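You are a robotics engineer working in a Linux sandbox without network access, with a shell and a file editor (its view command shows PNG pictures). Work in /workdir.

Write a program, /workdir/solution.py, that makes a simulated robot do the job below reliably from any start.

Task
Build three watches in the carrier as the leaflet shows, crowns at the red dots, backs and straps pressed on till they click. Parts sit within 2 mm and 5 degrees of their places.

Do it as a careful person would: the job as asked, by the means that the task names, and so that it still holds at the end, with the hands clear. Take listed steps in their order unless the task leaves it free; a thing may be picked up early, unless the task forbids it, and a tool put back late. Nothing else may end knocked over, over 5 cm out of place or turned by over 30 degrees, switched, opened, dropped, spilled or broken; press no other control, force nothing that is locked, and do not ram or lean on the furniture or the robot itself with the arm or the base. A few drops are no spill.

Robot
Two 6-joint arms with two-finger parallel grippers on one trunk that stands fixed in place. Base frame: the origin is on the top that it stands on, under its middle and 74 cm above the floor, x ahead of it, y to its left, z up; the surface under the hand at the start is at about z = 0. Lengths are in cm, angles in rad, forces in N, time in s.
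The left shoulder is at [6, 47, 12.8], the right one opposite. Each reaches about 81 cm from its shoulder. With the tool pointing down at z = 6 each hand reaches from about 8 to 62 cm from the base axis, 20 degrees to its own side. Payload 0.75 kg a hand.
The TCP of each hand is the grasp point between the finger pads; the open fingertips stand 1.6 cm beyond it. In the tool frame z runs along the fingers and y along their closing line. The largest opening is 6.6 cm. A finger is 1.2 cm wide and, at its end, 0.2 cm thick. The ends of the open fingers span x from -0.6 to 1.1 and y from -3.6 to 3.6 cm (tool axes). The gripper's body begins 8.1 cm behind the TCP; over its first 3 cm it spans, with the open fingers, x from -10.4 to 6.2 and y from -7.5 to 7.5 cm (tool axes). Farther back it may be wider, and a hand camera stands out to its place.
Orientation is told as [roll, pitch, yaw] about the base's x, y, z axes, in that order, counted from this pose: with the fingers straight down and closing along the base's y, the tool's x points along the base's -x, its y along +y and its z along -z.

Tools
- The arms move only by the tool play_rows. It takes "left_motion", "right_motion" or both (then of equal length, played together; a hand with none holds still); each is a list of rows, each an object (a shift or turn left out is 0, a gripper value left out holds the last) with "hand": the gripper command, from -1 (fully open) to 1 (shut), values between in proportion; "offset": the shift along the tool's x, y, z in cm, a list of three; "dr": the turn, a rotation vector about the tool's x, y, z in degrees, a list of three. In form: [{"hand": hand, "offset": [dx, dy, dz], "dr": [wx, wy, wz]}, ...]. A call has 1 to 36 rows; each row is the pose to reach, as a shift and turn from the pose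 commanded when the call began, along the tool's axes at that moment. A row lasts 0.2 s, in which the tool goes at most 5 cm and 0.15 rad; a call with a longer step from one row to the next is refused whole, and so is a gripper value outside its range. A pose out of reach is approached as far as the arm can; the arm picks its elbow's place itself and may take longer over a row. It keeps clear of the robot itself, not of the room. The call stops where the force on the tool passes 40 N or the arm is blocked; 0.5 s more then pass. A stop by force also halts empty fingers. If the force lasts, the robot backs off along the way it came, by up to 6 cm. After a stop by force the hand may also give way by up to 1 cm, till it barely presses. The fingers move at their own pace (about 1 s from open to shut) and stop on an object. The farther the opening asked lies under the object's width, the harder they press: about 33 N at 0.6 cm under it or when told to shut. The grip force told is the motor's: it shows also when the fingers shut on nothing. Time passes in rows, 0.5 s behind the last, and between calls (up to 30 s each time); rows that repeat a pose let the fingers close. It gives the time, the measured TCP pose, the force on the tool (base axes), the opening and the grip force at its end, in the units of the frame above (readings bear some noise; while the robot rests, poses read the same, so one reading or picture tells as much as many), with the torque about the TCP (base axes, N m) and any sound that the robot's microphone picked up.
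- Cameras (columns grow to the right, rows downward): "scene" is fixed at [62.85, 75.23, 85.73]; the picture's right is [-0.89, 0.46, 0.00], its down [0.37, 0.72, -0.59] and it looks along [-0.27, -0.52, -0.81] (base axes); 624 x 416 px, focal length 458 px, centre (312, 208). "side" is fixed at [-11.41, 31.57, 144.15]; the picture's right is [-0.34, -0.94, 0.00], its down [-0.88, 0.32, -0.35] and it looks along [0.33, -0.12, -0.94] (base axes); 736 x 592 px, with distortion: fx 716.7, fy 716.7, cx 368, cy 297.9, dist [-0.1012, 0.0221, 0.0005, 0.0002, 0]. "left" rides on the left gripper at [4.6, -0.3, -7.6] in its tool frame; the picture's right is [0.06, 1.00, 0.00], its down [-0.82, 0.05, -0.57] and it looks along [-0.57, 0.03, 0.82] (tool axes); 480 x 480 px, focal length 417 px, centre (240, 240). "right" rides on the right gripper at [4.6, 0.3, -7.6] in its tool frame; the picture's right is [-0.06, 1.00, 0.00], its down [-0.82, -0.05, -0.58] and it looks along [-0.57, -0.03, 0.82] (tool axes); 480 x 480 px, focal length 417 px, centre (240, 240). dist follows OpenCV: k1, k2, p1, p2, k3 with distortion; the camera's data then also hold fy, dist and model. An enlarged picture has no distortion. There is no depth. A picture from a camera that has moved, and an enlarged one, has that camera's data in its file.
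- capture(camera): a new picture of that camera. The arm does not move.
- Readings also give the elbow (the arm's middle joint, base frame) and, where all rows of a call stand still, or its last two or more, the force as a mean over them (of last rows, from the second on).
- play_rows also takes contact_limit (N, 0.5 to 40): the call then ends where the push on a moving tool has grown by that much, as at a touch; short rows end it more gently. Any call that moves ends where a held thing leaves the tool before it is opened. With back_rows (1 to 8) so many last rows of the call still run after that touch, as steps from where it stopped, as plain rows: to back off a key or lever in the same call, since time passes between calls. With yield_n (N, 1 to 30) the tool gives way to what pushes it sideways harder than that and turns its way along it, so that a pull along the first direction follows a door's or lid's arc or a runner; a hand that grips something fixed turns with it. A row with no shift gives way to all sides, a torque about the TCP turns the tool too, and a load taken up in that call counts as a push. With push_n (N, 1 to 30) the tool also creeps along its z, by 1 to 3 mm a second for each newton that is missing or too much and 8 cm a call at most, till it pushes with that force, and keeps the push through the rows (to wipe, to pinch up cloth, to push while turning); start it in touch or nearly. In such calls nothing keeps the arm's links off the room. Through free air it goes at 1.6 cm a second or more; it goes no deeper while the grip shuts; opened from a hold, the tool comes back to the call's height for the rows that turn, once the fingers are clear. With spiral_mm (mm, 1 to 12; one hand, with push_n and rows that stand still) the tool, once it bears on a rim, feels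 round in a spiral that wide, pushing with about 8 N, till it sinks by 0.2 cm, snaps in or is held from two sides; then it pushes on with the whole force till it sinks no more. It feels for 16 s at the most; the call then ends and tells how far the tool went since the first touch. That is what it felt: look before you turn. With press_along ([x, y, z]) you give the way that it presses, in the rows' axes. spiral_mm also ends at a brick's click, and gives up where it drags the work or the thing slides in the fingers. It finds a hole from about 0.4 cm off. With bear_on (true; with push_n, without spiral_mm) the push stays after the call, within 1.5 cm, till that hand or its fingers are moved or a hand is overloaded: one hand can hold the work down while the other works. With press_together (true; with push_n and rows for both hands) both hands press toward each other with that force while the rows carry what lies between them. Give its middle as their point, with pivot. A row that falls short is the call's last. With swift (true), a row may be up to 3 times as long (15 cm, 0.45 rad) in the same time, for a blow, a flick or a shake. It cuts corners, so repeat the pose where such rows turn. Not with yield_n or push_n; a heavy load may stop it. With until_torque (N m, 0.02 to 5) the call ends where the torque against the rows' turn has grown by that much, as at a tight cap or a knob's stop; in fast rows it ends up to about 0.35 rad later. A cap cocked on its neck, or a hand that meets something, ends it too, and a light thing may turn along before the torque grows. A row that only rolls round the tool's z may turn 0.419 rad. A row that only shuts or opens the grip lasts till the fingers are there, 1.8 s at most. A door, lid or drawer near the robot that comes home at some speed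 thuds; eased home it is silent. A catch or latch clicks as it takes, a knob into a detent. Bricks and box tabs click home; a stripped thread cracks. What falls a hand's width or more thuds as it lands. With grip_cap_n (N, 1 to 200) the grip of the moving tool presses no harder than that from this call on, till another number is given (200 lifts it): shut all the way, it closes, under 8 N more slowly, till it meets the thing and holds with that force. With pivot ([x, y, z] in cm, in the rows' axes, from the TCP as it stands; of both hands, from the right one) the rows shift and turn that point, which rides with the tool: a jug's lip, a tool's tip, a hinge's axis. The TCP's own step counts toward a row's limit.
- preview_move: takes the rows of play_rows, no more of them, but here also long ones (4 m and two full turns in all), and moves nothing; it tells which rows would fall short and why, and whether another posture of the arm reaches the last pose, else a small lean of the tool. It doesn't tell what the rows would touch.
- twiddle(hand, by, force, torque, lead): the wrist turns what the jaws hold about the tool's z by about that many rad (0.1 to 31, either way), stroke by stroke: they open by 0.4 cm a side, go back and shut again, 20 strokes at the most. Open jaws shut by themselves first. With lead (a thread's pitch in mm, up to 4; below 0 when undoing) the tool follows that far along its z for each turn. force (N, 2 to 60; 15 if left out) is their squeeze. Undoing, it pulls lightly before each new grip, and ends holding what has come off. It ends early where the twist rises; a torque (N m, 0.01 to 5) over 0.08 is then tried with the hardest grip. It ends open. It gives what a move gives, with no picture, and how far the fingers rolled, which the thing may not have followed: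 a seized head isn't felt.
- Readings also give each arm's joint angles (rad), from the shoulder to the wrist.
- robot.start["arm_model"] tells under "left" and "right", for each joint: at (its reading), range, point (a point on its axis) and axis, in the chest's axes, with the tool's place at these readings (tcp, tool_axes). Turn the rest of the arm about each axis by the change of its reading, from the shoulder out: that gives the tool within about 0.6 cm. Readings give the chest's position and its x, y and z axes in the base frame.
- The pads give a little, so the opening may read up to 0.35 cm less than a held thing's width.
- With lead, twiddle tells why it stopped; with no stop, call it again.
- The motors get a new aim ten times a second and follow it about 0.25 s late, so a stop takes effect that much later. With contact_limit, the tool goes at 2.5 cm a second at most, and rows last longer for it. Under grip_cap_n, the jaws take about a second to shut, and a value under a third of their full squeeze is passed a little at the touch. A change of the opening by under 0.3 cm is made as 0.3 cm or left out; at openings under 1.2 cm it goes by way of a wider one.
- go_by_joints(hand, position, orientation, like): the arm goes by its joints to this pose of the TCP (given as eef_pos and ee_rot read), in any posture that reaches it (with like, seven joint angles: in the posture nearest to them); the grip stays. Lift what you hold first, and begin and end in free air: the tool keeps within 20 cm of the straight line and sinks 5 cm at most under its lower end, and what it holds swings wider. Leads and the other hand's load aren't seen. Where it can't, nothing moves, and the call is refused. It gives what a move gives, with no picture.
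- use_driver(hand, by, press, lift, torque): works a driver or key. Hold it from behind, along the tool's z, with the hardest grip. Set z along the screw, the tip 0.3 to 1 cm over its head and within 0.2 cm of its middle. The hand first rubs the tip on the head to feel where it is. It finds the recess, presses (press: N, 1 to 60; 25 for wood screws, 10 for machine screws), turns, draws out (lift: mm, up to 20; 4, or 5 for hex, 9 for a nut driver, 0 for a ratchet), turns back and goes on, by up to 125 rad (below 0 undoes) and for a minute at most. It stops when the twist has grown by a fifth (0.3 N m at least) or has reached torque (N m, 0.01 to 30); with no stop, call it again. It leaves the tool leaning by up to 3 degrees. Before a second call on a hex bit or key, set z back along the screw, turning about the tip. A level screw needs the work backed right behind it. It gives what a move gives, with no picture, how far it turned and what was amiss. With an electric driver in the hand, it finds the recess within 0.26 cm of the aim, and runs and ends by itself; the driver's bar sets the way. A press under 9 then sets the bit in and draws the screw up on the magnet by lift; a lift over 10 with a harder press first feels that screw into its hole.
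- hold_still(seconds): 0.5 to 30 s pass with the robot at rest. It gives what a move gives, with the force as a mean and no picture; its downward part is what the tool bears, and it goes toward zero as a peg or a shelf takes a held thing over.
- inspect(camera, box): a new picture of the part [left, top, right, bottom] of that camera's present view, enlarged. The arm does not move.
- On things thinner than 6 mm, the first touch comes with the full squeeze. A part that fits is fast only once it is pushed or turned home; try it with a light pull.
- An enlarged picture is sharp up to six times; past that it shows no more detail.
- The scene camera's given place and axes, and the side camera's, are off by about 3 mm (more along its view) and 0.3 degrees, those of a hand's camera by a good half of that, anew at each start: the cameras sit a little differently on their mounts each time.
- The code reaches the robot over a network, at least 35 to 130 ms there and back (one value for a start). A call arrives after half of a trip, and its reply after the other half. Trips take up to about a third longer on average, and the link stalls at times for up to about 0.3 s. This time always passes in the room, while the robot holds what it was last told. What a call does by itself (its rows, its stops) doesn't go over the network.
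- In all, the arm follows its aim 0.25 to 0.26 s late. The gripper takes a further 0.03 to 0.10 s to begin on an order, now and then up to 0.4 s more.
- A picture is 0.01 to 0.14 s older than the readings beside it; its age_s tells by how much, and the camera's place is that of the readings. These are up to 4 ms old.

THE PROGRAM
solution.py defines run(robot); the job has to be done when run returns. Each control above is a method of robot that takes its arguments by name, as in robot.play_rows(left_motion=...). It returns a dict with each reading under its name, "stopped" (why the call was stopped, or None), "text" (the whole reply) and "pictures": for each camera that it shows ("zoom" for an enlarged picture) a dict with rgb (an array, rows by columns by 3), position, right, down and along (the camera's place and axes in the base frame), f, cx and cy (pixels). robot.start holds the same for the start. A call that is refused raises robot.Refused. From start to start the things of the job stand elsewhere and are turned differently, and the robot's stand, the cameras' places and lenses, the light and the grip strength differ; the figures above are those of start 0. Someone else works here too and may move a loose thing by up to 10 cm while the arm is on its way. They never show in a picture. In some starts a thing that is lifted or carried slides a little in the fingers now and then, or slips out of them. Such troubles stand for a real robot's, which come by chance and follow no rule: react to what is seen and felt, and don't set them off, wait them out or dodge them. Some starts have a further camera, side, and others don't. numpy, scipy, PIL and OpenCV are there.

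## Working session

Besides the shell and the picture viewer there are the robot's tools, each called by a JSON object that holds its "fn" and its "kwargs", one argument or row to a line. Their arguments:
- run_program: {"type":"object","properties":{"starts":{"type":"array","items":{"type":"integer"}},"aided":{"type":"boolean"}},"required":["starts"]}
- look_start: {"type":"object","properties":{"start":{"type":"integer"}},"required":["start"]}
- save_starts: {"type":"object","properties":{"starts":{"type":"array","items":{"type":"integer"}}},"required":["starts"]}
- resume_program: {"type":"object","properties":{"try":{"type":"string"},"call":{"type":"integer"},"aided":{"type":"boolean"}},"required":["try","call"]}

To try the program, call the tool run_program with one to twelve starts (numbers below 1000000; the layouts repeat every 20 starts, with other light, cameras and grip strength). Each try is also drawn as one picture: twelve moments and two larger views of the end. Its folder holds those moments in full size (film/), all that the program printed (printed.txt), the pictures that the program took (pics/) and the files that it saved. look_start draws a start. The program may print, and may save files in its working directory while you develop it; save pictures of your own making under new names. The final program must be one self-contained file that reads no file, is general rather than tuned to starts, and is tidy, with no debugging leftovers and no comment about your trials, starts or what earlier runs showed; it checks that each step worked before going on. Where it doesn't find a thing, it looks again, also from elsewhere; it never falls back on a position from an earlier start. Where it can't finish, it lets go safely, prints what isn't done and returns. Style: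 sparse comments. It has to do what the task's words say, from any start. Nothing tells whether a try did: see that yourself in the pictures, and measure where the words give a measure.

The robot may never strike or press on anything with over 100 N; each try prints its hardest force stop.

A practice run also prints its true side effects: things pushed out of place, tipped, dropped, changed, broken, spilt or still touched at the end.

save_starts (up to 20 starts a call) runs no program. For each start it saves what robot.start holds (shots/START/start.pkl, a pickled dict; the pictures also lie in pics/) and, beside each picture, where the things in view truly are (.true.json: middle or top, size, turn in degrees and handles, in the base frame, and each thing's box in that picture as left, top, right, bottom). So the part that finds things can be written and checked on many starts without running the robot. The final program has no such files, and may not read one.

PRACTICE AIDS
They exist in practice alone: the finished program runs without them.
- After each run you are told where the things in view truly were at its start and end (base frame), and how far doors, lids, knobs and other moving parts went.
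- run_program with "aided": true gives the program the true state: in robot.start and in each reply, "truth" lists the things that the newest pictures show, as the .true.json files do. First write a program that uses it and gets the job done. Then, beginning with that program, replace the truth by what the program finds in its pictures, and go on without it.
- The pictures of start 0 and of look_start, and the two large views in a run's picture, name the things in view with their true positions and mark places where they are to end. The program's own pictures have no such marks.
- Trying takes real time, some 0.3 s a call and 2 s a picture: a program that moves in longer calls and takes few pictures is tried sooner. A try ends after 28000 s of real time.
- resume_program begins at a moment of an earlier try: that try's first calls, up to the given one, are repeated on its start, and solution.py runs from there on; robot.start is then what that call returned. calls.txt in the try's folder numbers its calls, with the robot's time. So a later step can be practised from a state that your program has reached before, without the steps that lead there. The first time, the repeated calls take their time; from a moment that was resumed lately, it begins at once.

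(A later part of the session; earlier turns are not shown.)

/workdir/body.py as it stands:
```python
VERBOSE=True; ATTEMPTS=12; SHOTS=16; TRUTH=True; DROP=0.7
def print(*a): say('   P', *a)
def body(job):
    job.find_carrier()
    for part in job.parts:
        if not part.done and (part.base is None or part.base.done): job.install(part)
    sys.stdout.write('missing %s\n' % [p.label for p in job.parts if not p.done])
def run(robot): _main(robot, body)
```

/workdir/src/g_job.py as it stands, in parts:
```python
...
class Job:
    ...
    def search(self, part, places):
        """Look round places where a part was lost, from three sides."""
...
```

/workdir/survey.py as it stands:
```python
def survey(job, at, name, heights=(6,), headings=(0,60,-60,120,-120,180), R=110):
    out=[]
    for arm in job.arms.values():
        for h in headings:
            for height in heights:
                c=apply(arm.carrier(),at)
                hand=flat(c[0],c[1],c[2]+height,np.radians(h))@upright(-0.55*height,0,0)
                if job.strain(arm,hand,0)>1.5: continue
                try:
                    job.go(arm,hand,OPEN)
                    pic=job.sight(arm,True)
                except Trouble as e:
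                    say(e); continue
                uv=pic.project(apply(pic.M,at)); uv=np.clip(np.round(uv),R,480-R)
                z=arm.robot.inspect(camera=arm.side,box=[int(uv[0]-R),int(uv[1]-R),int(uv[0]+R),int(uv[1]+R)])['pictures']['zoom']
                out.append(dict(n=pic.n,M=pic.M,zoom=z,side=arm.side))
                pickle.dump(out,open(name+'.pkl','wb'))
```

View /workdir/v/a.png

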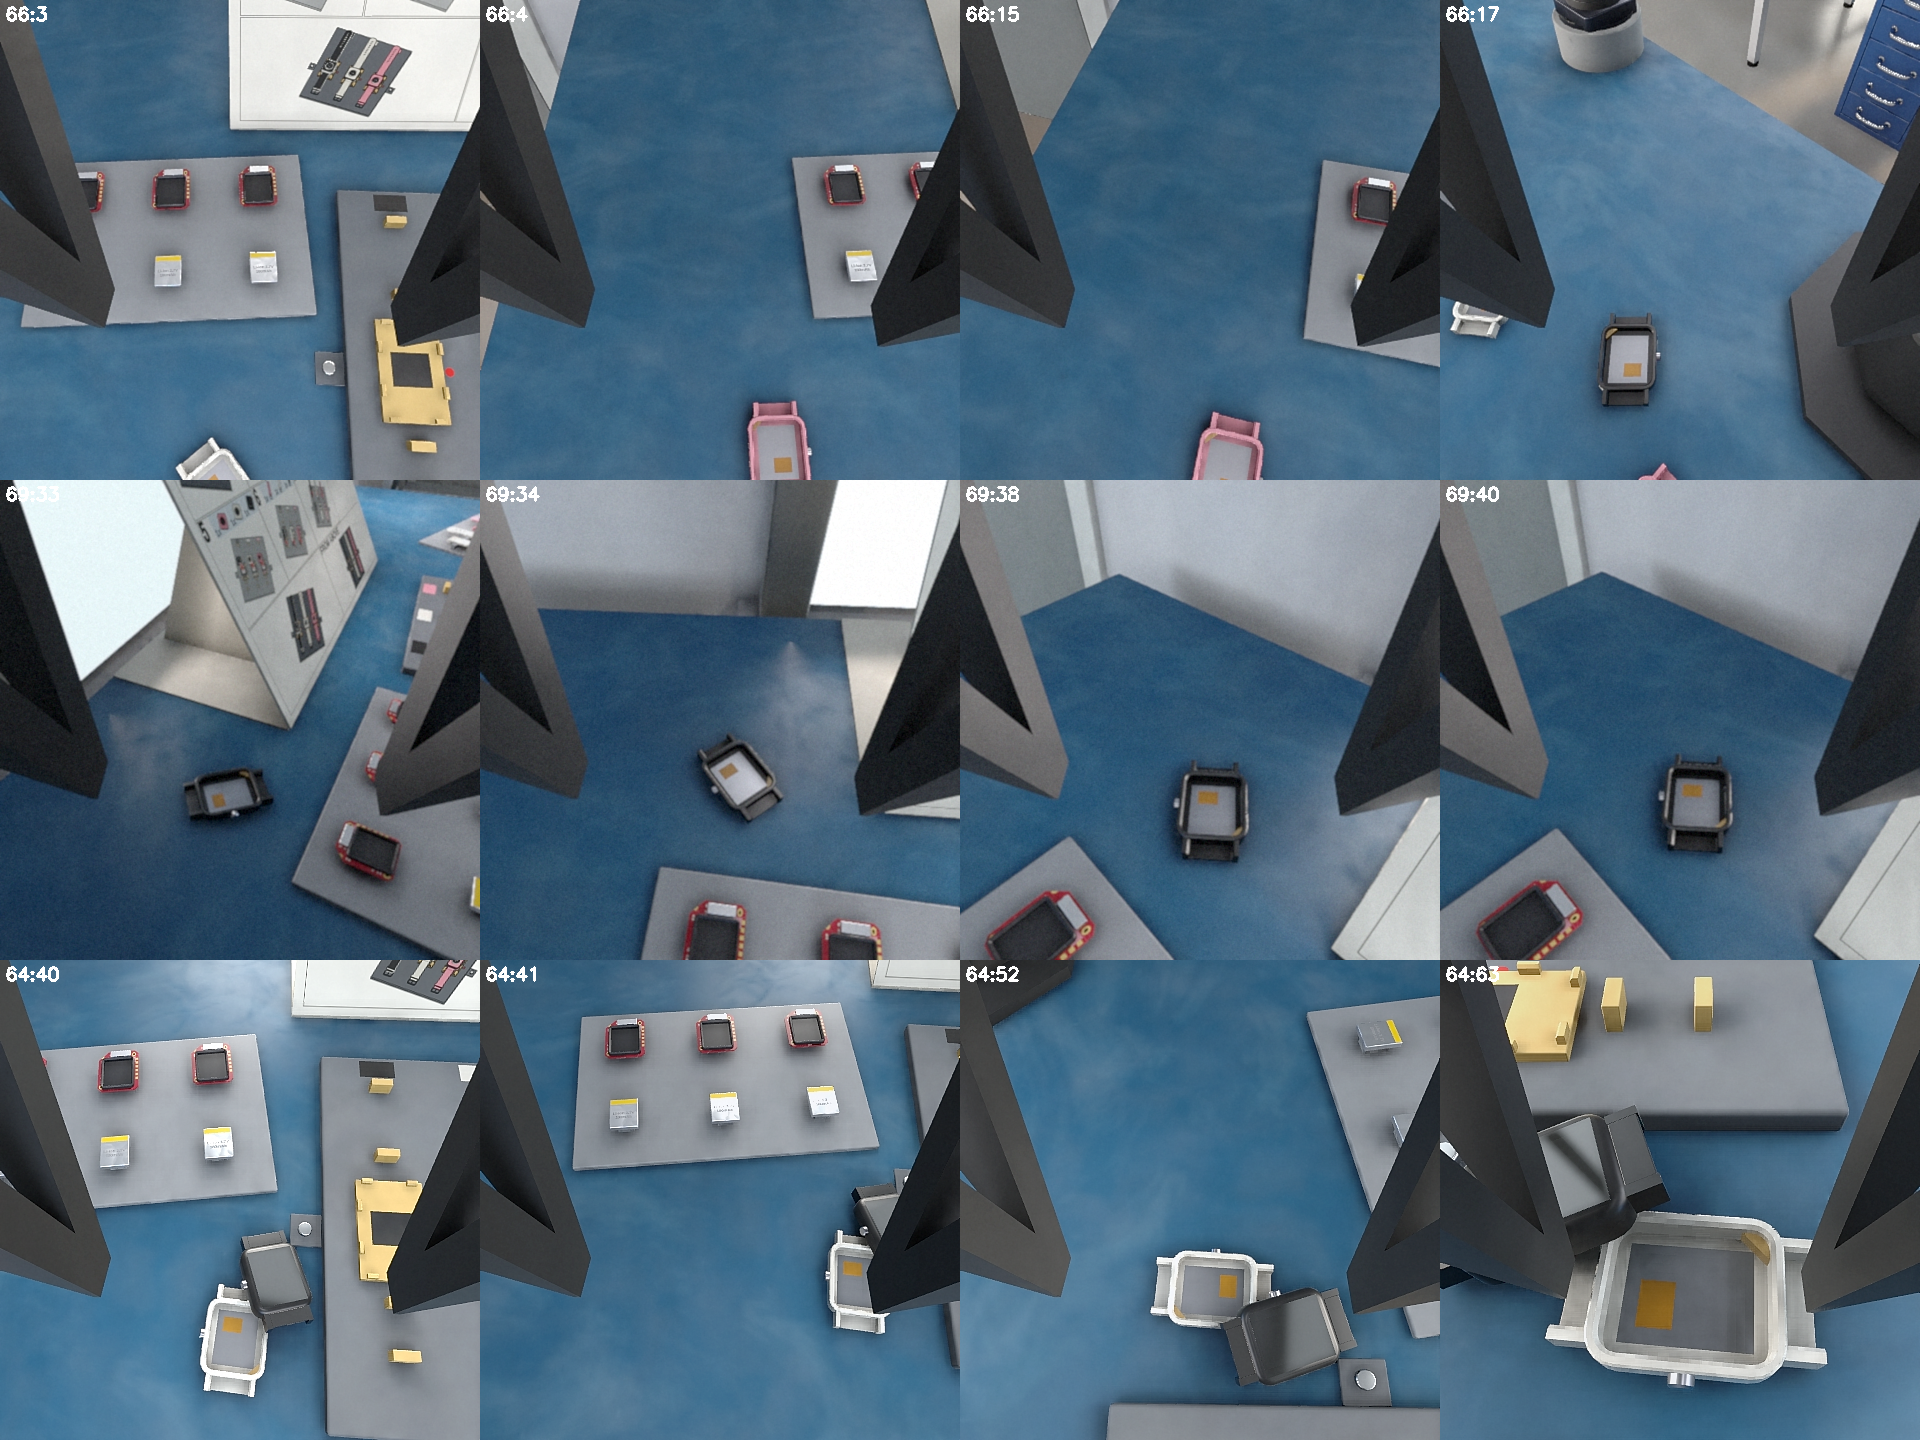

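```bash
cd /workdir && grep -h "   P " runs/044*/log.txt | sed -E 's/^.{13}//; s/^ *P //; s/the (case|board|cell|back|buckle strap|holed strap) of the \w+ watch/X/; s/(left|right) arm/arm/; s/[0-9.]+/N/g' | cut -c1-110 | sort | uniq -c | sort -rn; echo; for d in runs/044*; do echo $d $(grep -c ' picked' $d/log.txt) picks, $(grep EVENT $d/log.txt | grep -v HARNESS | grep -c -i 'left the\|slip\|leaves') slips; done; grep -h -B1 -A3 'EVENT.*\(left the\|slip\)' runs/044*/log.txt | grep -E 'EVENT' | cut -c1-140 | head -3
```

```text
     86 the arm was stopped: HARNESS drop
     43 the fingers did not get down round X
     18 X has slid in the fingers
     13 X did not go down into its place
     12 the carrier is not where it was
     11 X is not where it was seen
     10 X is not where it was put
      8 the arm was stopped: stopped in row N (right hand): the held thing left the tool; the commanded pose is now th
      8 real N
      7 the fingers missed X
      6 the arm was stopped: stopped in row N (left hand): the held thing left the tool; the commanded pose is now the
      5 X is not where it was let go
      3 gave up case of the black watch
      3 gave up board of the white watch
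      2 gave up cell of the white watch
      1 the hand did not come to rest over X
      1 gave up holed strap of the black watch
      1 gave up cell of the pink watch
      1 gave up case of the white watch
      1 gave up case of the pink watch
      1 gave up buckle strap of the white watch
      1 gave up buckle strap of the pink watch
      1 gave up buckle strap of the black watch
      1 gave up board of the pink watch
      1 gave up back of the pink watch
      1 X did not drop into the case

runs/044_start62 38 picks, 3 slips
runs/044_start64 14 picks, 0 slips
runs/044_start65 34 picks, 3 slips
runs/044_start66 26 picks, 1 slips
runs/044_start68 45 picks, 2 slips
runs/044_start69 28 picks, 0 slips
runs/044_start70 48 picks, 2 slips
runs/044_start72 38 picks, 3 slips
[ 795 c453]    EVENT stopped in row 5 (left hand): the held thing left the tool; the commanded pose is now the  []
[1371 c853]    EVENT stopped in row 7 (right hand): the held thing left the tool; the commanded pose is now the []
[2740 c1734]    EVENT stopped in row 5 (left hand): the held thing left the tool; the commanded pose is now the  []
```

```bash
cd /workdir && python - <<'P'
import re,glob,ast,numpy as np
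for d in sorted(glob.glob('runs/04[124]*')):
    L=[l for l in open(d+'/log.txt') if 'fit p' not in l]
    for i,l in enumerate(L):
        if 'EVENT' in l and 'left the tool' in l:
            pk=next(x for x in L[i::-1] if ' picked' in x); t0=float(pk[1:5]); t=float(l[1:5])
            tr=next((x for x in L[i:i+25] if 'TRUTH' in x),None); out='?'
            tint=re.search(r'of the (\w+) watch',pk)[1]
            if tr:
                m=re.search(r'TRUTH \w+ (.*) trail (.*)',tr); T=ast.literal_eval(m[2]); best=[]
                for e in m[1].split('; '):
                    k=re.match(r'(\w+) (\[.*\]) y(\S+) t(\S+)',e)
                    if k and T and k[1] in (tint,'framed','silver'): c=ast.literal_eval(k[2]); best.append((round(np.hypot(c[0]-T[0][0],c[1]-T[0][1]),1),c,k[3],k[4]))
                out=(min(best) if best else '?', 'from', T[-1] if T else None)
            print(d[5:],int(t),'dt',t-t0,re.search(r'row \d+',l)[0],re.search(r'picked (\w+)',pk)[1],re.search(r'opening \S+ \S+',pk)[0],*out)
P
grep -h -m1 -A12 'left the tool' runs/044_start62/calls.txt | cut -c1-300 | head -5; grep -c . runs/044_start62/calls.txt; sed -n 450,455p runs/044_start62/calls.txt | cut -c1-200
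```

```text
041_start25 636 dt 3.0 row 12 back opening 4.45 6.9 (np.float64(8.0), [28.5, 4.7, 2.0], '-105.0', '30') from [21.0, -4.0]
041_start31 856 dt 77.0 row 5 buckle opening 2.13 8.4 (np.float64(28.8), [18.1, 8.0, 2.2], '-90.0', '0') from [28.0, -19.0]
041_start40 502 dt 113.0 row 4 cell opening 2.06 5.5 (np.float64(0.2), [34.8, 10.0, 2.0], '-90.0', '0') from [35.0, 10.0]
041_start58 708 dt 5.0 row 19 back opening 4.44 7.3 (np.float64(3.7), [27.8, -5.3, 1.3], '-108.0', '0') from [26.0, -37.0]
042_start40 644 dt 35.0 row 3 back opening 4.45 7.9 (np.float64(0.6), [25.4, 6.0, 1.3], '-90.0', '0') from [26.0, 6.0]
042_start43 189 dt 6.0 row 27 case opening 4.53 8.1 (np.float64(2.7), [26.4, -6.7, 2.0], '3.0', '11') from [17.0, -6.0]
042_start43 760 dt 110.0 row 4 cell opening 2.04 6.8 (np.float64(1.1), [34.7, -9.9, 2.0], '-90.0', '0') from [35.0, -11.0]
042_start58 347 dt 4.0 row 16 cell opening 2.06 6.0 (np.float64(3.0), [28.8, 8.9, 1.8], '-87.0', '29') from [38.0, 37.0]
042_start58 684 dt 4.0 row 13 back opening 4.44 7.5 (np.float64(2.7), [27.0, -20.7, 0.7], '-114.0', '12') from [26.0, -37.0]
042_start58 1408 dt 2.0 row 6 holed opening 2.13 8.8 (np.float64(1.9), [42.3, -26.9, 1.3], '-113.0', '0') from [43.0, -28.0]
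044_start62 795 dt 202.0 row 5 cell opening 2.06 5.2 (np.float64(1.0), [28.5, 6.9, 1.6], '-90.0', '17') from [29.0, 6.0]
044_start62 1371 dt 7.0 row 7 back opening 4.45 8.3 (np.float64(4.0), [35.0, -0.1, 2.7], '-86.0', '0') from [22.0, -28.0]
044_start62 2740 dt 40.0 row 5 holed opening 2.14 9.1 (np.float64(0.7), [42.8, 3.7, 1.2], '-90.0', '1') from [43.0, 3.0]
044_start65 464 dt 16.0 row 4 board opening 2.54 8.7 (np.float64(3.2), [30.0, -8.0, 1.9], '-90.0', '0') from [21.0, -5.0]
044_start65 1407 dt 2.0 row 7 buckle opening 2.14 8.6 (np.float64(0.8), [29.8, -13.9, 0.6], '-87.0', '6') from [29.0, -15.0]
044_start65 1524 dt 3.0 row 8 holed opening 2.14 8.1 ? from [36.0, -36.0]
044_start66 1186 dt 4.0 row 11 buckle opening 2.17 8.2 (np.float64(1.3), [33.0, -14.8, 0.6], '103.0', '177') from [38.0, -33.0]
044_start68 901 dt 4.0 row 13 cell opening 2.05 8.5 (np.float64(0.3), [28.2, 1.2, 1.2], '-88.0', '0') from [43.0, 15.0]
044_start68 956 dt 59.0 row 5 cell opening 2.05 8.5 (np.float64(0.6), [28.4, 1.4, 1.2], '-75.0', '0') from [28.0, 1.0]
044_start70 2607 dt 3.0 row 6 buckle opening 2.14 8.9 (np.float64(0.2), [42.2, -20.0, 1.5], '-93.0', '2') from [42.0, -20.0]
044_start70 2915 dt 3.0 row 7 holed opening 2.14 7.8 (np.float64(1.4), [42.1, 4.4, 1.3], '97.0', '180') from [42.0, 3.0]
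044_start72 1085 dt 4.0 row 17 back opening 4.43 8.5 (np.float64(3.7), [30.9, -3.8, 2.7], '-86.0', '0') from [24.0, -28.0]
044_start72 1952 dt 39.0 row 5 holed opening 2.13 8.7 (np.float64(0.3), [23.2, 0.8, 1.2], '-94.0', '1') from [23.0, 1.0]
044_start72 2089 dt 2.0 row 6 holed opening 2.13 8.7 (np.float64(1.4), [38.4, 9.0, 1.2], '-95.0', '1') from [38.0, 9.0]
1862
450 790.8 s capture
451 791.0 s inspect
452 792.9 s play_rows
453 795.2 s play_rows
454 796.2 s play_rows
455 797.7 s play_rows
```

```bash
cd /workdir && ls && wc -l src/*.py *.py *.sh && cat mk.sh
```

```text
an1.py
an10.py
an11.py
an12.py
an13.py
an14.py
an15.py
an2.py
an3.py
an4.py
an5.py
an6.py
an7.py
an8.py
an9.py
b1.pkl
body.py
body_drop.py
body_main.py
body_press.py
bundle.py
carriers.pkl
col.py
dbg.py
dev.py
dr.py
ep.sh
geo.py
hooks.py
kin.py
lg.sh
lib0.py
mem.txt
mk.sh
mont.py
mp.py
o1.txt
o2.txt
ov.py
pics
plot.py
pv.py
resume.py
runs
shapefit.py
shapes_p.py
shots
sm.sh
solution.py
src
src_v1
src_v2
src_v3
st1.py
start0
survey.py
t1.py
t10.py
t11.py
t12.py
t13.py
t14.py
t15.py
t2.py
t3.py
t4.py
t5.py
t6.py
t7.py
t8.py
t9.py
td.py
truth.py
ts.py
v
zv.py
   133 src/a_geom.py
   215 src/b_view.py
   103 src/c_parts.py
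   169 src/c_search.py
   153 src/c_stray.py
    50 src/d_kin.py
   260 src/e_arm.py
   720 src/g_job.py
    24 an1.py
     7 an10.py
    12 an11.py
    21 an12.py
    12 an13.py
     9 an14.py
    16 an15.py
    10 an2.py
    15 an3.py
    11 an4.py
    14 an5.py
     9 an6.py
    16 an7.py
    12 an8.py
    11 an9.py
     8 body.py
     8 body_drop.py
     7 body_main.py
    20 body_press.py
    98 bundle.py
    31 col.py
    10 dbg.py
    33 dev.py
    20 dr.py
    28 geo.py
   179 hooks.py
    20 kin.py
    34 lib0.py
    11 mont.py
     9 mp.py
    14 ov.py
    14 plot.py
     9 pv.py
     1 resume.py
    57 shapefit.py
    67 shapes_p.py
  2008 solution.py
    17 st1.py
    17 survey.py
     6 t1.py
    14 t10.py
    11 t11.py
    14 t12.py
    28 t13.py
    26 t14.py
     6 t15.py
    26 t2.py
    12 t3.py
     9 t4.py
    12 t5.py
     6 t6.py
    12 t7.py
    26 t8.py
     8 t9.py
    39 td.py
    19 truth.py
    24 ts.py
     4 zv.py
     2 ep.sh
     1 lg.sh
    10 mk.sh
     2 sm.sh
  5039 total
# sh mk.sh [RUN CALL]
cd /workdir
python - "$@" <<'P' > resume.py
import sys,glob,pickle,base64,os
if len(sys.argv)<3: print('RESUME=None')
else:
    f=glob.glob('runs/%s*'%sys.argv[1])[0]+'/state.pkl'; n=int(sys.argv[2])
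    print('RESUME=(%d,%r)'%(n,base64.b64encode(pickle.load(open(f,'rb'))[n]) if os.path.exists(f) else None))
P
cat src/*.py resume.py hooks.py survey.py body.py > solution.py; python -c "import solution"
```

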